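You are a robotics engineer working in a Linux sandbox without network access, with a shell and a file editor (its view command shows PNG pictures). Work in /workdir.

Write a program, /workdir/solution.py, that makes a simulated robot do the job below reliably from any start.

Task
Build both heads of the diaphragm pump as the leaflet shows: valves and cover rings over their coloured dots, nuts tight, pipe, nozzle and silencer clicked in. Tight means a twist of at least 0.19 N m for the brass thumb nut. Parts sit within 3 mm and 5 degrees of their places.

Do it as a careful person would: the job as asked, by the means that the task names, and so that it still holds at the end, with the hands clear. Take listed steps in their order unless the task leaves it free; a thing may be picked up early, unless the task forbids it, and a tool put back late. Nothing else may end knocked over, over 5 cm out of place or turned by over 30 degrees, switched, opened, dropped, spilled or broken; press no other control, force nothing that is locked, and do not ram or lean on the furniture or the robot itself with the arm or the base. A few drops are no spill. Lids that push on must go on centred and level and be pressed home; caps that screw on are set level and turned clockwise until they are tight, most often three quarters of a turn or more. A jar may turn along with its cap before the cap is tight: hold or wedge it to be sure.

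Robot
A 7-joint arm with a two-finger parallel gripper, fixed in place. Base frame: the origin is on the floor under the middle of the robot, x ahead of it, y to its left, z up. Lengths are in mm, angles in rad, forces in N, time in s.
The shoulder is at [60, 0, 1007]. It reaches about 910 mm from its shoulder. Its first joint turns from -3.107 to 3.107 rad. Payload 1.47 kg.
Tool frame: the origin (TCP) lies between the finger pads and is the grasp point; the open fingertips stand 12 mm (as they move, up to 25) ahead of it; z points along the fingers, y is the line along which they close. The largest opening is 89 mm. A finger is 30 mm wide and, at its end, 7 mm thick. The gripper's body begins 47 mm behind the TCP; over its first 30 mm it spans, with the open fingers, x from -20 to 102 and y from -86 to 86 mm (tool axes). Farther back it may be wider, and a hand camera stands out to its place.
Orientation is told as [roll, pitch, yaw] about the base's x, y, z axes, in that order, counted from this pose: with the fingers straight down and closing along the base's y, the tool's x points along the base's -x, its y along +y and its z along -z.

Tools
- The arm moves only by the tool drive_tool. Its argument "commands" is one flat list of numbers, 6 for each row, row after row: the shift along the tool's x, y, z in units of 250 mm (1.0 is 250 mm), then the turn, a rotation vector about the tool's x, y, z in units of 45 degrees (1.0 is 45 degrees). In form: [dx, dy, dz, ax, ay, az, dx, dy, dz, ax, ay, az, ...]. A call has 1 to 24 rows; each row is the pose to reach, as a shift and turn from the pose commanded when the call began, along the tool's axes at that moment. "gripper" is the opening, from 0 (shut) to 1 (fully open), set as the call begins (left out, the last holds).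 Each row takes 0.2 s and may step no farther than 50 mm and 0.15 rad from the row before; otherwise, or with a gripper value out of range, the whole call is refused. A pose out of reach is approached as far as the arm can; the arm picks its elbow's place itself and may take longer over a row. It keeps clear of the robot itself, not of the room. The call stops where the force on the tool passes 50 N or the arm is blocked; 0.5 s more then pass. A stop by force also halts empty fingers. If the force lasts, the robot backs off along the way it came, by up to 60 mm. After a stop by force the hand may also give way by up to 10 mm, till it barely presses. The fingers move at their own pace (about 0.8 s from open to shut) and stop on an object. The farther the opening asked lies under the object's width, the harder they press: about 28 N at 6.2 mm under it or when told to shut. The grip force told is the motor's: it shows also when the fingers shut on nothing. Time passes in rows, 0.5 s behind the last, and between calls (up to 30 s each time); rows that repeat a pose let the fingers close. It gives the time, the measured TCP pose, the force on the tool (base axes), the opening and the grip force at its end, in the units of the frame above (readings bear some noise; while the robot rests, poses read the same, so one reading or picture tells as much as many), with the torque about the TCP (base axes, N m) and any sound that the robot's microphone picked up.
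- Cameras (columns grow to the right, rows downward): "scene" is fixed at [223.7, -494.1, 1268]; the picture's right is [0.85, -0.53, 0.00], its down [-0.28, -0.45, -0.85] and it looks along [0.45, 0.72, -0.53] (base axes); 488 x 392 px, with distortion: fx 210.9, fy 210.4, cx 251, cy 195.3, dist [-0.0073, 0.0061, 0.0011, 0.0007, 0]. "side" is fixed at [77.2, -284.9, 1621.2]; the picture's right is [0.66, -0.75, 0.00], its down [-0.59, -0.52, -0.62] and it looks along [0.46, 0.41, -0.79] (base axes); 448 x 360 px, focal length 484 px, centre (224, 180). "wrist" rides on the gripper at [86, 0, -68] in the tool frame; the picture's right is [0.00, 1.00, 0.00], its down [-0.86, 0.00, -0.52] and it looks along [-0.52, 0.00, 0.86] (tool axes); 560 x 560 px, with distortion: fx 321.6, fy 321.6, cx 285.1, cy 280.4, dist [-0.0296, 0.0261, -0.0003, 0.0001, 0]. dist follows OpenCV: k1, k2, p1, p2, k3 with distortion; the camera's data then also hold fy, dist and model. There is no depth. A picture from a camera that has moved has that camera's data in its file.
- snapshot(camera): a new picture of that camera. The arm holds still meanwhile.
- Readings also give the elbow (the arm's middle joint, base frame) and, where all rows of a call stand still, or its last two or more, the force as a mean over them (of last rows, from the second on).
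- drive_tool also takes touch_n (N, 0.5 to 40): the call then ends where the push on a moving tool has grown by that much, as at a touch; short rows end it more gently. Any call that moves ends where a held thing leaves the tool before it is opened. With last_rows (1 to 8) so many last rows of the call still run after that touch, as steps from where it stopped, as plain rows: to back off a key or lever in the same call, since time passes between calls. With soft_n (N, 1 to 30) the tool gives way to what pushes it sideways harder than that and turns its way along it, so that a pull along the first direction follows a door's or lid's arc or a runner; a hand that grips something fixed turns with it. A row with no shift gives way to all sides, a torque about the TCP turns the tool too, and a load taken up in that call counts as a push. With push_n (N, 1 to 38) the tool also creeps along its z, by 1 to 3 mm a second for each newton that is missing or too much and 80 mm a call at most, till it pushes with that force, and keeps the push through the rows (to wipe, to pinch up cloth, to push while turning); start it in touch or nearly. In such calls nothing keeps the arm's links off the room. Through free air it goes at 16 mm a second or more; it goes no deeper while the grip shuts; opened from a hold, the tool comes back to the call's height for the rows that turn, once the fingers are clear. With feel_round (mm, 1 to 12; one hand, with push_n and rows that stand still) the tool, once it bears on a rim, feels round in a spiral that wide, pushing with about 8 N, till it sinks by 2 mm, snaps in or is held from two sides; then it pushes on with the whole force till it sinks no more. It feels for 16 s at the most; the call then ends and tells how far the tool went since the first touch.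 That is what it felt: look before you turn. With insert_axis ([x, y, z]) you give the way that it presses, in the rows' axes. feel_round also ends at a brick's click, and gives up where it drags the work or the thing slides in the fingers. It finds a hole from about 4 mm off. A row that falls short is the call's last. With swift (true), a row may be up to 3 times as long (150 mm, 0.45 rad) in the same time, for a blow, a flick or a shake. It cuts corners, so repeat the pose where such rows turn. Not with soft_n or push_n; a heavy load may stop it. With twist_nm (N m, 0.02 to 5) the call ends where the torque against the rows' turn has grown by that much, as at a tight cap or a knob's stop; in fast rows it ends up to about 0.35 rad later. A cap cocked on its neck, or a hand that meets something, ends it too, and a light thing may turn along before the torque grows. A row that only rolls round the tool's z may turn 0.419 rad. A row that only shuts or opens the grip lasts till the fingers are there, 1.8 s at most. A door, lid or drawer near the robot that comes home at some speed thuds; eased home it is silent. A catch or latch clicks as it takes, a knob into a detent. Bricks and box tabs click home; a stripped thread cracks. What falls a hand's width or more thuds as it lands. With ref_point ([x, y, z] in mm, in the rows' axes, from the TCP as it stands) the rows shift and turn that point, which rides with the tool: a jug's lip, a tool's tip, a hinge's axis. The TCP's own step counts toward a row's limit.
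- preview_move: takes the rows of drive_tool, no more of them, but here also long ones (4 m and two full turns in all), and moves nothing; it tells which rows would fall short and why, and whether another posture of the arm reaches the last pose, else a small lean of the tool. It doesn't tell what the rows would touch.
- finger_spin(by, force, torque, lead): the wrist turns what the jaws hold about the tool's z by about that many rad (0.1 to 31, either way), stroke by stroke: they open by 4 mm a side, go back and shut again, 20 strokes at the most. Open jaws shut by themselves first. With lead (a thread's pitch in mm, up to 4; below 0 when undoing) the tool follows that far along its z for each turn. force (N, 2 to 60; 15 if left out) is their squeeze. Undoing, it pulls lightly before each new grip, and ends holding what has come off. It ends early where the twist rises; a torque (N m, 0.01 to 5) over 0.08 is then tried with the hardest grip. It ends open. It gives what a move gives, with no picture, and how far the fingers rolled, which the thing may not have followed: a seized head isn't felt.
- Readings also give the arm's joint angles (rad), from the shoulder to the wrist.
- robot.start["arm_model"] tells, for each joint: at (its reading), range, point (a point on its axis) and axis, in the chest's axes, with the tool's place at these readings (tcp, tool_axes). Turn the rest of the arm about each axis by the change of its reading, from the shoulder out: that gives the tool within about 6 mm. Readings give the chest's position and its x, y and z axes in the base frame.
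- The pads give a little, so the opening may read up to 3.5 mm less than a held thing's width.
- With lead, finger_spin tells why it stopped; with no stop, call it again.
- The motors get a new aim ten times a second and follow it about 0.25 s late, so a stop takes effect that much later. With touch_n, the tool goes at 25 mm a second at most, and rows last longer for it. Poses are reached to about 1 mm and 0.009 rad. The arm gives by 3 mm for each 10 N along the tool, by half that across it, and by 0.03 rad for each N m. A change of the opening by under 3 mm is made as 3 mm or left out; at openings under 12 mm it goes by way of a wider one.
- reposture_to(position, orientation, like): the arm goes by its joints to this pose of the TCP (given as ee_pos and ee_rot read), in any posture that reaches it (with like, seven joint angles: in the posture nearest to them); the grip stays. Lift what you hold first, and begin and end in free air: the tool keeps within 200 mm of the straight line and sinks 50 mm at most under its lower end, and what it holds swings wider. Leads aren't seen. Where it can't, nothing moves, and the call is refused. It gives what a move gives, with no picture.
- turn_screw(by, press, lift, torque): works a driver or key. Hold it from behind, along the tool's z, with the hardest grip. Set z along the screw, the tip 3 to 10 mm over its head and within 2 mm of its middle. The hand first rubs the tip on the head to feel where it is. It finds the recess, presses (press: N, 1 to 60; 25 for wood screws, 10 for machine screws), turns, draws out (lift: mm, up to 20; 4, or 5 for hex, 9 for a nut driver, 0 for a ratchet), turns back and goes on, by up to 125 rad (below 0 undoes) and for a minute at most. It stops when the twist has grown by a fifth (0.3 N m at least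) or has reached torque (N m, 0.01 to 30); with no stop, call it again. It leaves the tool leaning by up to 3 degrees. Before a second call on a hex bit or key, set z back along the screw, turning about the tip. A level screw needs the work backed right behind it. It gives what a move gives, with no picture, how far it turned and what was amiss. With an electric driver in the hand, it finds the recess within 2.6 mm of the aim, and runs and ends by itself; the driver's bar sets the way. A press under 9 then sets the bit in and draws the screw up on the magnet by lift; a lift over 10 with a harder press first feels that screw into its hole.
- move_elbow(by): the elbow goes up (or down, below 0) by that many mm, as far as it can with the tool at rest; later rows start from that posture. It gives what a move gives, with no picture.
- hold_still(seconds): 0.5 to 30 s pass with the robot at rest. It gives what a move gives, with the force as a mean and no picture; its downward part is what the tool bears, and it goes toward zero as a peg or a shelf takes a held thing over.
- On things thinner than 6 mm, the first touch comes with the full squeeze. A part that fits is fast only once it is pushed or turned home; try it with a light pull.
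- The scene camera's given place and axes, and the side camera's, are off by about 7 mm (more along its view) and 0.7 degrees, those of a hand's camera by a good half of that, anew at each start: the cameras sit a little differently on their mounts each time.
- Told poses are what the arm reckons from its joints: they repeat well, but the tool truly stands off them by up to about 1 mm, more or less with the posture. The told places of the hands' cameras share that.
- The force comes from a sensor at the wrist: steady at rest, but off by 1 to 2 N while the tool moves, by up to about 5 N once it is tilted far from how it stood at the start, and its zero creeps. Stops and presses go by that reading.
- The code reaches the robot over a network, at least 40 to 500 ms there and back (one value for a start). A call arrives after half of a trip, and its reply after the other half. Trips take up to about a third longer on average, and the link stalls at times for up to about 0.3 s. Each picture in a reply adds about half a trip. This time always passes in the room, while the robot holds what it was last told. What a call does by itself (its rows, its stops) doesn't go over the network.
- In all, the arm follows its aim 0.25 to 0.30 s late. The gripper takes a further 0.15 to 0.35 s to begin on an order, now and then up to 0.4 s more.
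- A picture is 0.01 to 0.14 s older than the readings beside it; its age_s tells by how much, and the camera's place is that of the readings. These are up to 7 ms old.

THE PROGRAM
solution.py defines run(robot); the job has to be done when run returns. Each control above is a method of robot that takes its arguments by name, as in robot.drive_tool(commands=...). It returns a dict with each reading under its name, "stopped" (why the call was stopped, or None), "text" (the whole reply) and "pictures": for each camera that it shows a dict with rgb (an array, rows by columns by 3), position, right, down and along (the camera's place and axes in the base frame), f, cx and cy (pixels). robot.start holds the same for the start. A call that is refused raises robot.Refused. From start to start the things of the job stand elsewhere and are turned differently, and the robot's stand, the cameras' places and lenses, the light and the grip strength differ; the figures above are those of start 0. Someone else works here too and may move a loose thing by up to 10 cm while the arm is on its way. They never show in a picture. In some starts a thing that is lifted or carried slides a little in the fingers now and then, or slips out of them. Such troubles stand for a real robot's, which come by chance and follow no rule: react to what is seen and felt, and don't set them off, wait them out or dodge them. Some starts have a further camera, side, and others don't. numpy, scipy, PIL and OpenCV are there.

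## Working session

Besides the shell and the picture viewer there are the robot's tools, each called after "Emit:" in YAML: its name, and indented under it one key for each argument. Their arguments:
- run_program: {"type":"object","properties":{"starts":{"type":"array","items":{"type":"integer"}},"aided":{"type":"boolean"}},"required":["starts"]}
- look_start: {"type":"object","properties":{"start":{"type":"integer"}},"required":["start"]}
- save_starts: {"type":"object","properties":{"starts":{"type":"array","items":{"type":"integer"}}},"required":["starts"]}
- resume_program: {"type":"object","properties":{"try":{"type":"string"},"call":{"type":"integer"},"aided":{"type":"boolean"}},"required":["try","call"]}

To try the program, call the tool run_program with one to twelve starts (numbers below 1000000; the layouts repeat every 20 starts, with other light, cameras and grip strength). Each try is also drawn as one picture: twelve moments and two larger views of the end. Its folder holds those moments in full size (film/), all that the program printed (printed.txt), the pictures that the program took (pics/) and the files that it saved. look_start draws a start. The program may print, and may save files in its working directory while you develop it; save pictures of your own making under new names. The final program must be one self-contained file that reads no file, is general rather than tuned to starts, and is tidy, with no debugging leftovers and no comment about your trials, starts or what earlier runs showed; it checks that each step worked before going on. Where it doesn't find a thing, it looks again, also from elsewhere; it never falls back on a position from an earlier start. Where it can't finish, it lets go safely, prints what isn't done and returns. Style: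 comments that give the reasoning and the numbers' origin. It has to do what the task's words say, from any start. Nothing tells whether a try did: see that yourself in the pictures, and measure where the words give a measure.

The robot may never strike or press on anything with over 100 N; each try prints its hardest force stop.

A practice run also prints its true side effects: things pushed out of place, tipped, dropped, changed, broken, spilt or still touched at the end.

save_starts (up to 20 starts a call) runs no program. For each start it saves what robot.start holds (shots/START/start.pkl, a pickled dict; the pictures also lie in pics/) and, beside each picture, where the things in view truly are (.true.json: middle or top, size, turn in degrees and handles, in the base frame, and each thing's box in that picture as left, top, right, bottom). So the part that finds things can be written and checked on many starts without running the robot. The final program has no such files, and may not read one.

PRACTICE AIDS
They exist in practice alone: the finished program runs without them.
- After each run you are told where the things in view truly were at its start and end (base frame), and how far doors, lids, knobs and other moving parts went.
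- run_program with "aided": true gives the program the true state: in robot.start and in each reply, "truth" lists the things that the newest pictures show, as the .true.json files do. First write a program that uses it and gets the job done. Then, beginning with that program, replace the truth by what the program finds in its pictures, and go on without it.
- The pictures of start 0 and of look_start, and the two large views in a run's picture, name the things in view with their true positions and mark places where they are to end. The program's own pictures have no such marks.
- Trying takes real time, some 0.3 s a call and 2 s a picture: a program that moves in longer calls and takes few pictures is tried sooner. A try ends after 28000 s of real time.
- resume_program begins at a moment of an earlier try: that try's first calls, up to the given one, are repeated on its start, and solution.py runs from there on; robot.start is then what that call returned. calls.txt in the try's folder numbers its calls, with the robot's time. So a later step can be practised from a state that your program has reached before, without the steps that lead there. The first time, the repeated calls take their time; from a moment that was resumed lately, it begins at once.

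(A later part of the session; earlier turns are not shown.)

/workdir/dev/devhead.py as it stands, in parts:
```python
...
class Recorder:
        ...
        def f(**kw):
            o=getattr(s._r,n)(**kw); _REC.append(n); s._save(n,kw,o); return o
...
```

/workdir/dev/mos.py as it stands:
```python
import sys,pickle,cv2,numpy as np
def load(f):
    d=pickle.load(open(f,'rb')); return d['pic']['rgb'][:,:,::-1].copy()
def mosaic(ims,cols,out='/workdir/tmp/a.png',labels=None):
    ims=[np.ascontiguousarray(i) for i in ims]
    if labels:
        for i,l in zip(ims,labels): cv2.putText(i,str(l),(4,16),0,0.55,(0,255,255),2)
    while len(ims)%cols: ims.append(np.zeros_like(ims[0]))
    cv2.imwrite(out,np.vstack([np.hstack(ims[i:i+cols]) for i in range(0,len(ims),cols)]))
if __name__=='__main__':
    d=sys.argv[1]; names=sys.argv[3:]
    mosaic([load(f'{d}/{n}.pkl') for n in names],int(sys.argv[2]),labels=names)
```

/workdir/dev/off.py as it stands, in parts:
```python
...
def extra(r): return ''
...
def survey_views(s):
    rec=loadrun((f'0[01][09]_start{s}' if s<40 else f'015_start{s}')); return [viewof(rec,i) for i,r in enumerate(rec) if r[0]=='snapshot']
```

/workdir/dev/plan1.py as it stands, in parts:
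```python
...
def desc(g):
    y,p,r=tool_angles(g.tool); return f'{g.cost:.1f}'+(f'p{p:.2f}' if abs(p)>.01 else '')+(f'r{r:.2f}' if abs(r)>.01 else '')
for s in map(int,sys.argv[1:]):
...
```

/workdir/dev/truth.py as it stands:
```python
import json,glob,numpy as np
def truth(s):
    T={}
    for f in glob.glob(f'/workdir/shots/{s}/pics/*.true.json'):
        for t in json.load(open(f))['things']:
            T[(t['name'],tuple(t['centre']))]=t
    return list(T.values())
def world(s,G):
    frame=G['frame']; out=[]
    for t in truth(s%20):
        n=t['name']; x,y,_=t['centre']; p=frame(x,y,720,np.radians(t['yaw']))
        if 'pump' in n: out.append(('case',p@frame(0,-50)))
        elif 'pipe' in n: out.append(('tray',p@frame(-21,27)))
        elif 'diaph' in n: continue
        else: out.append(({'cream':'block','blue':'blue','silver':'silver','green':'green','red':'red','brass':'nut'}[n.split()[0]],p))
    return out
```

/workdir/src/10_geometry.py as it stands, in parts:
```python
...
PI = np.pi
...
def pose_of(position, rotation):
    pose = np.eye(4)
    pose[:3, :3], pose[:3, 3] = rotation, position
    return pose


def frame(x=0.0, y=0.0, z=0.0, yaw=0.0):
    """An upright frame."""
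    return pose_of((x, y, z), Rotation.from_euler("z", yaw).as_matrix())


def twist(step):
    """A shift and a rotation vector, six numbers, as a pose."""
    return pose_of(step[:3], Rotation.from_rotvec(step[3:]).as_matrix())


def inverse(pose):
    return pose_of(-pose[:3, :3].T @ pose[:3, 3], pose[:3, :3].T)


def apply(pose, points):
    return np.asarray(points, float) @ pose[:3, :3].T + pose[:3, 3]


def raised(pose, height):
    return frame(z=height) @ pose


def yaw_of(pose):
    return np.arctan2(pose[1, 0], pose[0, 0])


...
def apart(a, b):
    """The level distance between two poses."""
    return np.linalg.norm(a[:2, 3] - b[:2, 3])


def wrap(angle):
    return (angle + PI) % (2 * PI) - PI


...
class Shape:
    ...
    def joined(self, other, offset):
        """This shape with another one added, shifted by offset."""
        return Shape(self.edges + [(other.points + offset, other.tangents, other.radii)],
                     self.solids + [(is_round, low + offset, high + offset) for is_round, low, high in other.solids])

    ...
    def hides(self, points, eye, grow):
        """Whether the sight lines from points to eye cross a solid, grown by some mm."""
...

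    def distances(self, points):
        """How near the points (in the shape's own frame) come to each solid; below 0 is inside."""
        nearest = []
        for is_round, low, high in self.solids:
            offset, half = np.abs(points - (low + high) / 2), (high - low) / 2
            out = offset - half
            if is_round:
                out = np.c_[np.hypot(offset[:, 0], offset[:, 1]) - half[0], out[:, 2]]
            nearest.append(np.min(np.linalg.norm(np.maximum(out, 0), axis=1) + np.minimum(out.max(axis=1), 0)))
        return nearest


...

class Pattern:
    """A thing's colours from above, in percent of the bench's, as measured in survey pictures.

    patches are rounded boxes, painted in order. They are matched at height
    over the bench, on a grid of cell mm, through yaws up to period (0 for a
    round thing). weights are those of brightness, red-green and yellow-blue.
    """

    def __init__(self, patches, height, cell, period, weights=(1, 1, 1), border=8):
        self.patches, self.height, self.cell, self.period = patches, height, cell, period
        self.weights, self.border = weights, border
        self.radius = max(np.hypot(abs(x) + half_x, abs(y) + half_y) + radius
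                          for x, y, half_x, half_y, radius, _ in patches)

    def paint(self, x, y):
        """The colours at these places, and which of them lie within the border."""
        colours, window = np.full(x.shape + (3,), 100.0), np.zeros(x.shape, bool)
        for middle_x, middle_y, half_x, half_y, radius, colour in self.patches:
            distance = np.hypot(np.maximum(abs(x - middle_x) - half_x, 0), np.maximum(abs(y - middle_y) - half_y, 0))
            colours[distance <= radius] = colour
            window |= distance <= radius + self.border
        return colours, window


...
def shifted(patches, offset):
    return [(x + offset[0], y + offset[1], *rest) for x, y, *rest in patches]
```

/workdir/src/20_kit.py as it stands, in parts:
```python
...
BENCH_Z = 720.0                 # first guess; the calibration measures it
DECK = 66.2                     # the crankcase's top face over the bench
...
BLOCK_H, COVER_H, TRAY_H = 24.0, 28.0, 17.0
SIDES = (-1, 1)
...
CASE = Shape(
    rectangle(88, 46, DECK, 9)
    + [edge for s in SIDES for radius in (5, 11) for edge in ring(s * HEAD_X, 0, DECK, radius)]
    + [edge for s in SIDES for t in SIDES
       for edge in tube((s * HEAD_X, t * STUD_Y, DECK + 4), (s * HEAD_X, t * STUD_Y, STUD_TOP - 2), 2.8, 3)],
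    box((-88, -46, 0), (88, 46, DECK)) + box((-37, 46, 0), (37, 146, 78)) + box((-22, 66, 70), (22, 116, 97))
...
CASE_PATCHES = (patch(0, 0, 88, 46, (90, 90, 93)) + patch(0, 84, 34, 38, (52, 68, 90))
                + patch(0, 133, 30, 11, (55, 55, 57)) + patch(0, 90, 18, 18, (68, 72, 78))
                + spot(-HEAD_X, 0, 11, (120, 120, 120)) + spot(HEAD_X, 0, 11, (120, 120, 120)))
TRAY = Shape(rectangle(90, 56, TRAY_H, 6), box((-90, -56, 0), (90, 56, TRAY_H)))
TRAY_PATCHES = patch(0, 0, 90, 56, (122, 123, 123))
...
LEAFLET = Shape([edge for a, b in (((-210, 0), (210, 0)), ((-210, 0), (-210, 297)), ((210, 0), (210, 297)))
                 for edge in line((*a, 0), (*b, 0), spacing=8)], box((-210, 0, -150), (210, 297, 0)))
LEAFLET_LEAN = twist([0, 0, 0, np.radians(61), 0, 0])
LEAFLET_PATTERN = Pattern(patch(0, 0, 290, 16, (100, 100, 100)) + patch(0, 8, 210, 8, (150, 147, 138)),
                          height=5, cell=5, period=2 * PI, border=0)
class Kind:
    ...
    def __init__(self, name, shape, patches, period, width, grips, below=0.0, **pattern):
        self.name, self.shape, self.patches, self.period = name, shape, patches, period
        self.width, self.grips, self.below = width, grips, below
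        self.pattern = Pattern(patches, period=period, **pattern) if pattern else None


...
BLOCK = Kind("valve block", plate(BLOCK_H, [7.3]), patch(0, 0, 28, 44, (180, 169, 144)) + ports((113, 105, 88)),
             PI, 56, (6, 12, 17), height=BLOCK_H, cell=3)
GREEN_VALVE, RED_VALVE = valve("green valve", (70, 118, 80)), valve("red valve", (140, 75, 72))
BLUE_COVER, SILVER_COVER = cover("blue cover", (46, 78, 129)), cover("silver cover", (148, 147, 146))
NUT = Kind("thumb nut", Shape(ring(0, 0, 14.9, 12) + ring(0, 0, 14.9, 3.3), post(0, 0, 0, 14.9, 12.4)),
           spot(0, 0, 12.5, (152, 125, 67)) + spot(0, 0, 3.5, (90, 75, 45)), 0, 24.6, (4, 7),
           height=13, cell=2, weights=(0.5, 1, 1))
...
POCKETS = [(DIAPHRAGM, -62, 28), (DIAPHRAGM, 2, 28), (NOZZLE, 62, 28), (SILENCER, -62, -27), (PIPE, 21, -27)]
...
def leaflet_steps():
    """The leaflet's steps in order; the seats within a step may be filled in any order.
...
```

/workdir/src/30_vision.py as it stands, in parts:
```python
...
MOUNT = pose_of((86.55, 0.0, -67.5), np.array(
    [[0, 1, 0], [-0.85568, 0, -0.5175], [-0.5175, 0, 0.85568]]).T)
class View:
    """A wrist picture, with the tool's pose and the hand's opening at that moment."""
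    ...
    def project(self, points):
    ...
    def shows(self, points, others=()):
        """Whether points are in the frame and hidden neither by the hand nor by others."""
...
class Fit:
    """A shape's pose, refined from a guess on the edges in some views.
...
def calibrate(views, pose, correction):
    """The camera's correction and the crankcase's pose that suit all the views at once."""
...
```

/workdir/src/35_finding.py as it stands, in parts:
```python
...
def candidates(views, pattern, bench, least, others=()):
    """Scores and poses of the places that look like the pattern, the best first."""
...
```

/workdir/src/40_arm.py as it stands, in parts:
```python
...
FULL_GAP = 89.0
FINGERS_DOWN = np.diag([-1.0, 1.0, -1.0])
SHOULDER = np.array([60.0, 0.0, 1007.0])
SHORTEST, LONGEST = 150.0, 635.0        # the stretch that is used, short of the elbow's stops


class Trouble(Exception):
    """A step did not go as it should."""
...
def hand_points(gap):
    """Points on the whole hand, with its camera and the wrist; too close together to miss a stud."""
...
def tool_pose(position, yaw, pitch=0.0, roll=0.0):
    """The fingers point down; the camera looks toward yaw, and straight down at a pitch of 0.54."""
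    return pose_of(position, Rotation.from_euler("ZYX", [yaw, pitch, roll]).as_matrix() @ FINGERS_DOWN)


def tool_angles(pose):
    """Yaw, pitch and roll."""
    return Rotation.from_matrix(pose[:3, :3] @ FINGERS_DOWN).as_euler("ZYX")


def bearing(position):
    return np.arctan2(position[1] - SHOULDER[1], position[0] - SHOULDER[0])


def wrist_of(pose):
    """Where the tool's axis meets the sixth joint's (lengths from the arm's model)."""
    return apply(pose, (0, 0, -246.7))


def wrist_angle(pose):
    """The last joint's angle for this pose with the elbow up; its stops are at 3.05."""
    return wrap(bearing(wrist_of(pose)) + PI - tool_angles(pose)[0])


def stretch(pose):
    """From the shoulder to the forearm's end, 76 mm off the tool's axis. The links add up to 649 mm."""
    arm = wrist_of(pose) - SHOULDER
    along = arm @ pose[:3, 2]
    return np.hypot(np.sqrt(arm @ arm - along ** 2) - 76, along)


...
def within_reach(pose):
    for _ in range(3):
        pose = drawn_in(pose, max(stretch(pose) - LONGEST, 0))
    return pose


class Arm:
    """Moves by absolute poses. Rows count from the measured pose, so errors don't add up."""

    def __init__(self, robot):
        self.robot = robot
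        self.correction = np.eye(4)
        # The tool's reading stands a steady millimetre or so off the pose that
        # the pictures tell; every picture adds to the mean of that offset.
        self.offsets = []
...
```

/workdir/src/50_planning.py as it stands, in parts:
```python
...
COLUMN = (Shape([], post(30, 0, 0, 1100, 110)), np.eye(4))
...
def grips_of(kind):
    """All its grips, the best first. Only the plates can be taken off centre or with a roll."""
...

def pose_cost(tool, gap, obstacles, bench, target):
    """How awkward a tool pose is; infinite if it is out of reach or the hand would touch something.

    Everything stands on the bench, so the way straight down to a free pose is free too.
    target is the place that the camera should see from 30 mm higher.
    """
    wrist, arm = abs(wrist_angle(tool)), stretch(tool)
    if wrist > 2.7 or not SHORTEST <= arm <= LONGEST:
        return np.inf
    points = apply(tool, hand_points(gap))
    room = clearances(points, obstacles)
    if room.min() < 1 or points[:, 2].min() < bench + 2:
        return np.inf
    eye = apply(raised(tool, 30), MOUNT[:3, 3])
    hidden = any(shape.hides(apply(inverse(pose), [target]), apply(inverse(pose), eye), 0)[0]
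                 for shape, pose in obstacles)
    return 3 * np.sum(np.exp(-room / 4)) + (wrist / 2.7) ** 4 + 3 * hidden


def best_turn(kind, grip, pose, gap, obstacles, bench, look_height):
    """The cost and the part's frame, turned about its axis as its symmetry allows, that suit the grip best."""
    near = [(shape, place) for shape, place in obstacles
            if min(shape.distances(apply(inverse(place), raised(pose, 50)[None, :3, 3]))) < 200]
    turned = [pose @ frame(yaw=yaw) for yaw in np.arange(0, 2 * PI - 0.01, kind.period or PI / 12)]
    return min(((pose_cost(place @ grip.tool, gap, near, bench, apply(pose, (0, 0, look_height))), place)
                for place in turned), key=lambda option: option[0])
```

```bash
cd /workdir && python3 - <<'EOF'
p='src/10_geometry.py'; s=open(p).read()
a=s.index('    def distances(self'); b=s.index('class Pattern')
s=s[:a]+'''    def distances(self, points, limit):
        """How near the points (in the shape's frame) come to each solid, up to limit; below 0 is inside."""
        least, most = points.min(axis=0) - limit, points.max(axis=0) + limit
        nearest = []
        for is_round, low, high in self.solids:
            if np.all(low < most) and np.all(high > least):
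                offset = np.abs(points[points[:, 2] < high[2] + limit] - (low + high) / 2)
                out = offset - (high - low) / 2
                if is_round:
                    out = np.c_[np.hypot(offset[:, 0], offset[:, 1]) - (high - low)[0] / 2, out[:, 2]]
                nearest.append(np.min(np.linalg.norm(np.maximum(out, 0), axis=1) + np.minimum(out.max(axis=1), 0)))
        return [distance for distance in nearest if distance < limit]


def clearances(points, obstacles, limit):
    """The distances under limit between the points and the solids of the (shape, pose) pairs."""
    return np.array([distance for shape, pose in obstacles
                     for distance in shape.distances(apply(inverse(pose), points), limit)])


def clearance(points, obstacles, limit):
    return clearances(points, obstacles, limit).min(initial=limit)


'''+s[b:]
open(p,'w').write(s)

p='src/35_finding.py'; s=open(p).read()
s+='''

def find(views, shape, pattern, bench, others, count):
    """Up to count poses where both the colours and the edges suit, the likeliest first."""
    spread = [4, 4, 0, 0, 0, 0.05 if pattern.period else 0]
    free = [(score, pose) for score, pose in candidates(views, pattern, bench, 0.45, others)
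            if clearance(raised(pose, 5)[None, :3, 3], others, 5) == 5]
    fits = [(score, Fit(views, shape, pose, spread, others, reaches=(4, 3, 2, 1.5))) for score, pose in free[:16]]
    found = []
    # Real things reach a sum of 1.4 to 1.9; cables, tape and drawings seldom pass 1.3.
    for merit, pose in sorted(((score + fit.share, fit.pose) for score, fit in fits), key=lambda item: -item[0]):
        log("   candidate", pose[:2, 3], np.degrees(wrap(yaw_of(pose))), merit, len(found) < count) if merit > 1.2 else 0  #DEV
        if merit > 1.3 and all(apart(pose, other) > pattern.radius for other in found):
            found.append(pose)
    return found[:count]


def find_leaflet(views, bench, others):
    """It faces the robot from behind the kit; the foot of a wall, which looks alike, lies farther off."""
    poses = [pose for _, pose in candidates(views, LEAFLET_PATTERN, bench, 0.6, others)
             if np.cos(yaw_of(pose) + PI / 2 - bearing(pose[:3, 3])) > 0.5 and radius_of(pose) > 450]
    fits = [Fit(views, LEAFLET, pose @ LEAFLET_LEAN, [15, 8, 0, 0, 0, 0.05], others, inverse(LEAFLET_LEAN),
                reaches=(12, 8, 5, 3, 2)) for pose in poses[:8]]
    log("   leaflet", [(f.pose[:2, 3].round(), round(float(f.share), 2)) for f in fits])  #DEV
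    return [fit.pose for fit in fits if fit.share > 0.4][:1]
'''
open(p,'w').write(s)

p='src/40_arm.py'; s=open(p).read()
s=s.replace('''def wrist_of(pose):''','''def radius_of(pose):
    return np.linalg.norm(pose[:2, 3] - SHOULDER[:2])


def wrist_of(pose):''')
a=s.index('class Arm')
s=s[:a]+'''def aimed_at(point, distance, wrist, pitch):
    """The tool pose whose camera looks at point from that distance, with about that angle in the last joint."""
    camera = tool_pose((0, 0, 0), bearing(point) + PI - wrist, pitch) @ MOUNT
    return within_reach(frame(*(point - distance * camera[:3, 2] - camera[:3, 3])) @ camera @ inverse(MOUNT))


class Arm:
    """Moves by absolute poses. Rows count from the measured pose, so errors don't add up."""

    def __init__(self, robot):
        self.robot = robot
        self.correction = np.eye(4)
        # The tool's reading stands a steady millimetre or so off the pose that
        # the pictures tell; every picture adds to the mean of that offset.
        self.offsets = []
        self.note(robot.start)

    def note(self, reply):
        """Takes in a reply's readings. Returns why the call was stopped, or None."""
        self.reply = reply
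        self.gap = reply["finger_gap"]
        self.force = np.array(reply["contact_force"], float)
        offset = np.mean(self.offsets[-6:], axis=0) if self.offsets else np.zeros(6)
        turn = Rotation.from_rotvec(offset[3:]) * Rotation.from_euler("xyz", reply["ee_rot"])
        self.pose = pose_of(np.array(reply["ee_pos"]) + offset[:3], turn.as_matrix() @ FINGERS_DOWN)
        return reply.get("stopped")

    @property
    def position(self):
        return self.pose[:3, 3]

    def look(self):
        """A picture, once the arm has come to rest."""
        self.note(self.robot.hold_still(seconds=0.5))
        view = View(self.robot.snapshot(camera="wrist")["pictures"]["wrist"], self.gap, self.correction)
        read = Rotation.from_euler("xyz", self.reply["ee_rot"]).as_matrix() @ FINGERS_DOWN
        self.offsets.append(np.r_[view.tool[:3, 3] - self.reply["ee_pos"],
                                  Rotation.from_matrix(view.tool[:3, :3] @ read.T).as_rotvec()])
        self.pose = view.tool
        return view

    def drive(self, poses, **options):
        """One call through these poses. Returns why it stopped early, or None."""
        back = inverse(self.pose)
        rows = [np.r_[step[:3, 3] / 250, Rotation.from_matrix(step[:3, :3]).as_rotvec() / (PI / 4)]
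                for step in (back @ pose for pose in poses)]
        stopped = self.note(self.robot.drive_tool(commands=np.ravel(rows).tolist(), **options))
        log("   drive", len(rows), options, self.position, self.force, self.gap, np.array(self.reply["joint angles"])[[2, 3, 6]], extra(self.reply))  #DEV
        if "out of reach" in self.reply["text"]:
            raise Trouble("a pose was out of reach")
        return stopped

    def path_to(self, goal, step):
        """Poses on a straight line to goal; the hand turns the way that the last joint allows."""
        start, end = tool_angles(self.pose), tool_angles(goal)
        turn = wrap(end[0] - start[0])
        wrist = (self.reply["joint angles"][6] - turn
                 + wrap(bearing(wrist_of(goal)) - bearing(wrist_of(self.pose))))
        if abs(wrist) > PI and abs(turn) > 0.2:
            turn += 2 * PI * np.sign(wrist)
        change = np.r_[turn, (end - start)[1:]]
        shift = goal[:3, 3] - self.position
        count = int(np.ceil(max(np.linalg.norm(shift) / step, np.linalg.norm(change) / 0.12, 1)))
        return [tool_pose(self.position + shift * share, *(start + change * share))
                for share in np.arange(1, count + 1) / count]

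    def move(self, goal, step=40.0, **options):
        """Goes to goal, step mm a row. Returns why it stopped early, or None."""
        while True:
            path = self.path_to(goal, step)
            # The last pose is repeated, so that the lagging arm has arrived when it is read.
            stopped = self.drive(path + path[-1:] if len(path) < 24 else path[:22], **options)
            if stopped or len(path) < 24:
                return stopped

    def go(self, goal, step=40.0, **options):
        """A move on which nothing should be met."""
        stopped = self.move(goal, step, **options)
        if stopped:
            raise Trouble(f"a move was stopped: {stopped}")

    def settle(self, goal):
        """A short, careful move. The arm lands up to 1 mm off, which a second try takes out."""
        for _ in range(3):
            self.go(goal, 10, touch_n=LIGHT_TOUCH)
            if apart(self.pose, goal) < 0.3:
                return

    def shift(self, by):
        """Shifts the aim, so that a push which is already there is kept."""
        return self.drive([frame(*by) @ self.pose] * 2)

    def set_gap(self, gap):
        self.drive([self.pose], gripper=float(np.clip(gap / FULL_GAP, 0, 1)))

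    def take_posture(self, pose):
        """Goes to pose with the elbow up, where the last joint turns freely either way."""
        like = [bearing(pose[:3, 3]), -0.3, 0.0, 2.1, 0.0, 1.3, wrist_angle(pose)]
        self.note(self.robot.reposture_to(position=pose[:3, 3].tolist(),
                                          orientation=tool_angles(pose)[::-1].tolist(),
                                          like=[float(angle) for angle in like]))

    def keep_elbow_up(self):
        """The elbow drifts sideways over many moves, which costs the last joint its range."""
        if abs(self.reply["joint angles"][2]) > 0.3:
            self.note(self.robot.move_elbow(by=100))
            log("   elbow", np.array(self.reply["joint angles"]), extra(self.reply))  #DEV
'''
s=s.replace("SHORTEST, LONGEST = 150.0, 635.0        # the stretch that is used, short of the elbow's stops\n","SHORTEST, LONGEST = 150.0, 635.0        # the stretch that is used, short of the elbow's stops\nLIGHT_TOUCH = 4.5                       # N; the reading is off by up to 2 N while the tool moves\nGIVE = np.array([0.15, 0.15, 0.3])      # mm for each N, by the data sheet\n")
open(p,'w').write(s)

p='src/50_planning.py'; s=open(p).read()
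a=s.index('def pose_cost')
s=s[:a]+'''def pose_cost(tool, gap, obstacles, bench, target):
    """How awkward a tool pose is; infinite if it is out of reach or the hand would touch something.

    Everything stands on the bench, so the way straight down to a free pose is free too.
    target is the place that the camera should see from 30 mm higher.
    """
    wrist = abs(wrist_angle(tool))
    if wrist > 2.7 or not SHORTEST <= stretch(tool) <= LONGEST:
        return np.inf
    points = apply(tool, hand_points(gap))
    room = clearances(points, obstacles, 14)
    if np.any(room < 1) or points[:, 2].min() < bench + 2:
        return np.inf
    eye = apply(raised(tool, 30), MOUNT[:3, 3])
    hidden = any(shape.hides(apply(inverse(pose), [target]), apply(inverse(pose), eye), 0)[0]
                 for shape, pose in obstacles)
    return 3 * np.sum(np.exp(-room / 4)) + (wrist / 2.7) ** 4 + 3 * hidden


class Site:
    """A place where the hand takes or leaves a part, with the things round it."""

    def __init__(self, kind, pose, obstacles, bench, seat=None):
        self.kind, self.pose, self.bench, self.seat = kind, pose, bench, seat
        self.obstacles = [item for item in obstacles if clearance(raised(pose, 50)[None, :3, 3], [item], 180) < 180]
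        self.target = apply(pose, (0, 0, seat.entry - kind.below + 1 if seat else kind.shape.top))
        self.rated = {}

    def rate(self, grip):
        """The cost of the grip here, and the part's frame turned the best way that its symmetry allows."""
        if grip not in self.rated:
            gap = self.kind.release if self.seat else grip.opening
            turned = [self.pose @ frame(yaw=yaw) for yaw in np.arange(0, 2 * PI - 0.01, self.kind.period or PI / 12)]
            self.rated[grip] = min(((pose_cost(pose @ grip.tool, gap, self.obstacles, self.bench, self.target), pose)
                                    for pose in turned), key=lambda option: option[0])
        return self.rated[grip]


class Plan:
    """The best grip that suits all the sites; poses are the part's frames there."""

    def __init__(self, sites):
        self.sites, self.cost, self.grip, self.poses = sites, np.inf, None, []
        kind, is_fitting = sites[0].kind, any(site.seat for site in sites)
        for grip in grips_of(kind):
            if grip.cost >= self.cost:
                break
            # A nut is spun about the tool's axis, so it has to be held square.
            if is_fitting and not (grip.is_square if kind is NUT else grip.is_true):
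                continue
            cost = grip.cost
            for site in sites:
                cost += site.rate(grip)[0] if cost < self.cost else 0
            if cost < self.cost:
                self.cost, self.grip, self.poses = cost, grip, [site.rate(grip)[1] for site in sites]
'''
open(p,'w').write(s)
p='src/20_kit.py'; s=open(p).read()
s=s.replace('''        self.pattern = Pattern(patches''','''        self.release = round(width + 6)
        self.pattern = Pattern(patches''')
open(p,'w').write(s)
EOF
cat > src/60_bench.py <<'EOF'


# ---------------------------------------------------------------------------
# What stands where
# ---------------------------------------------------------------------------

class Part:
    """A loose part; pocket is its place on the tray, if it comes from there."""

    def __init__(self, kind, pose, pocket=None):
        self.kind, self.pose, self.pocket = kind, pose, pocket


def assembly_of(seats):
    shape = CASE
    for seat in seats:
        shape = shape.joined(seat.kind.shape, seat.offset)
    return shape


class Bench:
    """The poses of the crankcase, the tray, the leaflet and the loose parts."""

    def __init__(self):
        self.steps, self.fitted = leaflet_steps(), []
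        self.z, self.case, self.tray, self.leaflets = BENCH_Z, None, None, []
        self.loose = [Part(kind, None, np.array([x, y, TRAY_H])) for kind, x, y in POCKETS]

    def open_seats(self, steps):
        return [seat for step in steps for seat in step if seat not in self.fitted]

    def obstacles(self, without=None, fitted=None):
        return ([(assembly_of(self.fitted if fitted is None else fitted), self.case), (TRAY, self.tray), COLUMN]
                + [(LEAFLET, pose) for pose in self.leaflets]
                + [(part.kind.shape, part.pose) for part in self.loose if part is not without])

    def find_case(self, views):
        """Where it stood before, or else by its pattern, with the plates that it bears."""
        shape = assembly_of(self.fitted)
        plates = [item for seat in self.fitted if seat.kind.width > 50 for item in shifted(seat.kind.patches, seat.offset)]
        pattern = Pattern(CASE_PATCHES + plates, DECK + 20 * bool(plates), 4, 2 * PI, (0.6, 1, 1), border=3)
        guesses = [self.case] * (self.case is not None) + [pose for _, pose in candidates(views, pattern, self.z, 0.3)]
        for guess in guesses[:40]:
            # Its edges must also explain the camera's small error, so each view is fitted by itself.
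            fits = [Fit([view], shape, guess, [8, 8, 0, 0, 0, 0.08], reaches=(7, 5, 3, 2, 1.5)) for view in views]
            good = [fit.step for fit in fits if fit.share > 0.6]
            log("   case?", guess[:2, 3], np.degrees(yaw_of(guess)), np.array([fit.share for fit in fits]))  #DEV
            if len(good) >= 3:
                self.case = guess @ twist(np.median(good, axis=0))
                return
        raise Trouble("the crankcase was not found")

    def find_rest(self, views):
        """Finds everything else; the larger things go first, since they bear spots like the small ones."""
        self.case = Fit(views, assembly_of(self.fitted), self.case, [3, 3, 0, 0, 0, 0.03]).pose
        others = [(assembly_of(self.fitted), self.case)]
        self.leaflets = find_leaflet(views, self.z, others) or self.leaflets
        others += [(LEAFLET, pose) for pose in self.leaflets]
        self.loose = [part for part in self.loose if part.pocket is not None]
        self.find_tray(views, others)
        others += [(TRAY, self.tray)] + [(part.kind.shape, part.pose) for part in self.loose]
        wanted = [seat.kind for seat in self.open_seats(self.steps)]
        for kind in (BLUE_COVER, SILVER_COVER, BLOCK, NUT, GREEN_VALVE, RED_VALVE):
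            log("  find", kind.name)  #DEV
            for pose in find(views, kind.shape, kind.pattern, self.z, others, wanted.count(kind)) if kind in wanted else ():
                self.loose.append(Part(kind, pose))
                others.append((kind.shape, pose))

    def find_tray(self, views, others):
        shape, patches = TRAY, TRAY_PATCHES
        for part in self.loose:
            shape, patches = shape.joined(part.kind.shape, part.pocket), patches + shifted(part.kind.patches, part.pocket)
        known = Fit(views, shape, self.tray, [3, 3, 0, 0, 0, 0.03], others) if self.tray is not None else None
        found = [known.pose] if known and known.share > 0.6 else find(
            views, shape, Pattern(patches, TRAY_H + 5, 4, 2 * PI), self.z, others, 1)
        if not found:
            raise Trouble("the tray was not found")
        self.tray = found[0]
        for part in self.loose:
            part.pose = self.tray @ frame(*part.pocket)

    def site_of(self, part, fitted=None):
        return Site(part.kind, part.pose, self.obstacles(part, fitted), self.z)

    def seat_sites(self, seats):
        return [Site(seat.kind, self.case @ seat.pose, self.obstacles(), self.z, seat) for seat in seats]

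    def choose(self, seats):
        """A part for one of the seats, and the plan to fit it (None if it has to be moved aside first).

        The part nearest to the crankcase goes first, since the heads will only grow over it.
        """
        parts = sorted((part for part in self.loose if any(seat.kind is part.kind for seat in seats)),
                       key=lambda part: clearance(part.pose[None, :3, 3], [(CASE, self.case)], 1000))
        if not parts:
            raise Trouble(f"no {seats[0].kind.name} was found")
        targets, options = self.seat_sites(seats), []
        for part in parts:
            source = self.site_of(part)
            plan = min((Plan([source, target]) for target in targets if target.kind is part.kind),
                       key=lambda plan: plan.cost)
            if plan.grip and plan.grip.cost + source.rate(plan.grip)[0] < 4.5:
                return part, plan
            options.append((part, plan))
        part, plan = min(options, key=lambda option: option[1].cost)
        if plan.grip:
            return part, plan
        return min(parts, key=lambda part: Plan([self.site_of(part)]).cost), None

    def crowded_part(self):
        """A part that is clearly easier to take now than when its step comes, or None."""
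        for number, step in enumerate(self.steps):
            built = [seat for earlier in self.steps[:number] for seat in earlier]
            for part in self.loose:
                if part.pocket is None and part.kind in [seat.kind for seat in step]:
                    later = Plan([self.site_of(part, built + self.fitted)]).cost
                    if later > 3 and Plan([self.site_of(part)]).cost < later - 1:
                        return part
        return None

    def plan_aside(self, part):
        """Takes the part to a free spot, turned so that it can be fitted from there.

        The spots lie within the ring of the things that were found, so they are on the bench.
        """
        obstacles = self.obstacles(part)
        corners = [apply(pose, (s * 210, 0, 0)) for pose in self.leaflets for s in SIDES]
        things = [self.case, self.tray] + [loose.pose for loose in self.loose]
        self.seen_at += [pose[:2, 3] for pose in things] + [corner[:2] for corner in corners]
        hull = cv2.convexHull(np.float32(self.seen_at))
        spots = [frame(x, y, self.z) for x in range(0, 700, 20) for y in range(-600, 600, 20)
                 if cv2.pointPolygonTest(hull, (x, y), True) > 15]
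        spots = [(clearance(raised(pose, 10)[None, :3, 3], obstacles, 110), pose) for pose in spots
                 if 280 < radius_of(pose) < 640]
        spots.sort(key=lambda item: 0.02 * apart(item[1], part.pose) - item[0])
        source = self.site_of(part)
        targets = self.seat_sites([seat for seat in self.open_seats(self.steps) if seat.kind is part.kind][:1])
        options = []
        for room, pose in spots[:40:8]:
            for yaw in np.arange(0, part.kind.period or 0.01, PI / 4):
                aside = Site(part.kind, pose @ frame(yaw=yaw), obstacles, self.z)
                if room > part.kind.pattern.radius + 6:
                    plan, onward = Plan([source, aside]), Plan([aside, *targets])
                    options.append((plan.cost + onward.cost, plan))
            if options and min(cost for cost, _ in options) < np.inf:
                return min(options, key=lambda option: option[0])[1]
        raise Trouble(f"the {part.kind.name} can't be taken where it lies")
EOF
sed -i 's/        self.loose = \[Part(kind, None, np.array/        self.seen_at = []\n&/' src/60_bench.py
cat > dev/plan2.py <<'EOF'
from off import *
from truth import *
import time
LOG=[]
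def log(*a): LOG.append(a)
KN=dict(block=BLOCK,blue=BLUE_COVER,silver=SILVER_COVER,green=GREEN_VALVE,red=RED_VALVE,nut=NUT)
def desc(P):
    g=P.grip; y,p,r=tool_angles(g.tool); return f'{g.cost:.1f}'+(f'p{p:.2f}' if abs(p)>.01 else '')+(f'r{r:.2f}' if abs(r)>.01 else '')+''.join(f'+{s.rate(g)[0]:.1f}' for s in P.sites)
for s in map(int,sys.argv[1:]):
    W=world(s,globals()); V=survey_views(s); B=Bench(); t0=time.time(); LOG.clear(); out=[]
    try:
        B.find_case(V); corr,B.case,sh=calibrate(V,B.case,np.eye(4)); B.z=B.case[2,3]; B.case=frame(*B.case[:3,3],yaw_of(B.case))
        B.find_rest(V)
    except Trouble as e: print(s,e,LOG[-3:]); continue
    ntry=sum(l[0]=='   case?' for l in LOG); t1=time.time()
    for n,p in W:
        if n in KN and not any(q.kind is KN[n] and apart(q.pose,p)<6 for q in B.loose): out.append(f'MISS {n}')
    for q in B.loose:
        if q.pocket is None and not any(KN.get(n) is q.kind and apart(q.pose,p)<6 for n,p in W): out.append(f'FALSE {q.kind.name}')
    out.append(f'case#{ntry} leaf{[p[:2,3].round() for p in B.leaflets]}')
    dz=B.z-720; B.z=720; B.case=raised(B.case,-dz); B.tray=raised(B.tray,-dz); B.leaflets=[raised(p,-dz) for p in B.leaflets]
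    B.loose=[q for q in B.loose if q.pocket is not None]+[Part(KN[n],p) for n,p in W if n in KN]
    for q in B.loose[:5]: q.pose=raised(q.pose,-dz)
    try:
        def aside(part,w):
            P=B.plan_aside(part); out.append(f'{w} {part.kind.name[:6]}({part.pose[0,3]:.0f},{part.pose[1,3]:.0f})->({P.poses[1][0,3]:.0f},{P.poses[1][1,3]:.0f}) {desc(P)};'); part.pose=P.poses[1]
        for _ in range(4):
            part=B.crowded_part()
            if part is None: break
            aside(part,'EARLY')
        for step in B.steps:
            while B.open_seats([step]) and len(out)<14:
                part,P=B.choose(B.open_seats([step]))
                if P is None: aside(part,'aside'); continue
                if P.grip.cost+P.sites[0].rate(P.grip)[0]>3 or P.cost>11: out.append(f'{part.kind.name[:6]} {desc(P)};')
                B.loose.remove(part); B.fitted.append(P.sites[1].seat)
    except Trouble as e: out.append('!!!'+str(e))
    print(s,' '.join(out).replace('array',''),f'{t1-t0:.0f}s {time.time()-t1:.0f}s',flush=True)
EOF
cd dev && (timeout 550 python3 plan2.py 20 41 22 23 24 25 26 27 28 49 > ../tmp/d1.txt 2>&1 & timeout 550 python3 plan2.py 30 31 32 33 34 35 56 37 58 39 > ../tmp/d2.txt 2>&1; wait; cat ../tmp/d1.txt ../tmp/d2.txt | cut -c1-400)
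```

```text
20 case#0 leaf[([752., 149.])] aside thumb (745,449)->(660,220) 4.0p0.60+0.0+0.1; 40s 10s
41 case#0 leaf[([ 616., -100.])] EARLY silver(477,-224)->(520,-220) 1.2+1.1+0.0; 46s 11s
22 MISS green FALSE green valve case#0 leaf[([ 695., -100.])] aside thumb (411,-111)->(560,-200) 0.9p-0.15+1.0+0.0; 44s 19s
23 case#0 leaf[([715.,  86.])] EARLY silver(549,-149)->(600,-160) 1.2+0.4+0.0; aside red va(745,346)->(380,280) 2.7p0.45+0.5+0.0; 38s 14s
24 MISS nut case#0 leaf[([640.,  -4.])] EARLY silver(475,-107)->(560,-100) 1.2+1.0+0.0; aside thumb (420,171)->(300,180) 1.8p-0.30+0.3+0.0; 38s 16s
25 case#0 leaf[([750., 157.])] aside thumb (632,464)->(660,160) 0.9p-0.15+0.7+0.1; aside thumb (525,193)->(660,160) 0.9p-0.15+0.3+0.1; 35s 15s
26 MISS green case#0 leaf[([768., -63.])] EARLY silver(620,-233)->(480,180) 6.7r-0.12+2.2+0.0; 36s 15s
27 case#0 leaf[([735.,  82.])] EARLY silver(580,-75)->(660,-60) 2.4+2.3+0.0; aside red va(620,519)->(460,240) 1.8p0.30+0.0+0.0; 33s 15s
28 case#0 leaf[([700.,  37.])] aside valve (355,-92)->(620,-40) 4.2p0.30+2.5+0.0; aside silver(493,-104)->(560,-160) 1.5+0.3+0.0; 40s 12s
49 case#0 leaf[([597., 145.])] valve  2.5p-0.15+2.0+0.0; aside blue c(542,-174)->(540,-140) 0.0+0.0+0.3; aside silver(392,-111)->(500,-140) 0.0+0.0+0.3; 41s 11s
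30 case#0 leaf[([720.,  -6.])] EARLY silver(466,-178)->(640,-140) 1.2+1.2+0.0; 42s 12s
31 case#0 leaf[([786., -47.])] EARLY silver(572,-195)->(660,-220) 2.7+0.9+0.0; 41s 14s
32 case#0 leaf[([768.,  68.])] aside green (704,411)->(500,340) 1.8p0.30+0.0+0.0; aside blue c(623,-213)->(660,-160) 0.0+0.0+0.4; aside silver(545,-129)->(620,-180) 1.5+0.0+0.3; !!!the thumb nut can't be taken where it lies 40s 14s
33 case#0 leaf[([705., -10.])] 39s 10s
34 case#0 leaf[([709., -20.])] EARLY silver(554,-268)->(500,-280) 0.0+1.0+0.0; 38s 11s
35 case#0 leaf[([767., -52.])] aside thumb (797,243)->(680,60) 1.8p0.30+0.0+0.1; 37s 8s
56 case#0 leaf[([816., -42.])] aside thumb (751,370)->(680,-40) 3.1p0.45+0.0+0.4; aside thumb (837,309)->(680,-40) 4.0p0.60+0.0+0.2; 37s 10s
37 case#0 leaf[([ 755., -132.])] aside thumb (460,-141)->(660,-220) 1.8p-0.30+0.7+0.0; 35s 15s
58 case#0 leaf[([736., 460.])] EARLY silver(816,255)->(360,420) 5.8p0.45r0.12+0.7+0.0; aside thumb (644,484)->(420,320) 1.8p0.30+0.0+0.0; 42s 13s
39 case#0 leaf[([769.,   3.])] EARLY silver(524,-217)->(660,-220) 5.8r-0.12+3.5+0.0; 39s 16s
```

```bash
cd /workdir && cat > dev/tmp1.py <<'EOF'
import off
from off import *
from truth import *
import cProfile,pstats
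ims=[]
for s in (22,26,32,33,24):
    W=world(s,globals()); V=survey_views(s); case=[p for m,p in W if m=='case'][0]
    corr,case,sh=calibrate(V,case,np.eye(4)); Z=case[2,3]; oth=[(CASE,case)]
    C=candidates(V,GREEN_VALVE.pattern,Z,.2,oth)
    for m,p in W:
        if m=='green':
            sc,q=min(C,key=lambda c:apart(c[1],p)); f=Fit(V,GREEN_VALVE.shape,q,[4,4,0,0,0,0],oth,reaches=(4,3,2,1.5))
            print(s,p[:2,3],round(float(sc),2),[i for i,c in enumerate(C) if c[1] is q],apart(q,p).round(1),round(float(f.share),2),apart(f.pose,p).round(1))
            if s in(22,26):
                for v in V:
                    u=v.project(raised(p,10)[:3,3])
                    if v.shows(raised(p,10)[None,:3,3]): ims.append(cv2.resize(cv2.getRectSubPix(v.rgb,(40,40),(float(u[0]),float(u[1]))).astype('uint8')[:,:,::-1],(140,140),interpolation=cv2.INTER_CUBIC))
mosaic(ims,8)
B=Bench(); pr=cProfile.Profile(); pr.enable(); B.find_case(V); B.find_rest(V); pr.disable(); pstats.Stats(pr).sort_stats('cumtime').print_stats(12)
EOF
cd dev; python3 tmp1.py 2>&1 | grep -v '^$' | cut -c1-140
```

```text
22 [333.  65.] 0.77 [2] 3.2 0.83 1.1
22 [314. -22.] 0.77 [2] 92.2 0.83 88.5
26 [482.  88.] 0.8 [2] 2.0 0.59 2.7
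26 [408. -41.] 0.63 [3] 1.0 0.61 2.3
32 [540. 430.] 0.78 [2] 2.0 0.87 1.1
32 [704. 411.] 0.83 [1] 3.6 0.88 1.3
33 [355. 202.] 0.74 [4] 1.0 0.86 0.9
33 [684. 282.] 0.8 [1] 2.0 0.98 0.9
24 [289. 355.] 0.72 [1] 1.4 0.86 1.1
24 [299. 191.] 0.71 [2] 3.2 0.89 1.4
         2891553 function calls in 31.450 seconds
   Ordered by: cumulative time
   List reduced from 243 to 12 due to restriction <12>
   ncalls  tottime  percall  cumtime  percall filename:lineno(function)
        1    0.000    0.000   27.865   27.865 /workdir/src/60_bench.py:54(find_rest)
        9    0.002    0.000   25.405    2.823 /workdir/src/35_finding.py:82(candidates)
        9    0.264    0.029   25.393    2.821 /workdir/src/35_finding.py:49(match_pattern)
        7    0.001    0.000   23.527    3.361 /workdir/src/35_finding.py:92(find)
     2830    0.003    0.000   13.977    0.005 /workdir/src/35_finding.py:66(summed)
     2830   13.974    0.005   13.974    0.005 {filter2D}
     2639    0.123    0.000   12.645    0.005 /workdir/src/30_vision.py:51(shows)
    37310    3.850    0.000   11.974    0.000 /workdir/src/10_geometry.py:128(hides)
        9    0.250    0.028    9.741    1.082 /workdir/src/35_finding.py:26(top_view)
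     1541    0.052    0.000    8.770    0.006 {built-in method builtins.sum}
     2264    0.014    0.000    8.407    0.004 /workdir/src/35_finding.py:74(<genexpr>)
   371107    7.929    0.000    7.929    0.000 {method 'reduce' of 'numpy.ufunc' objects}
```

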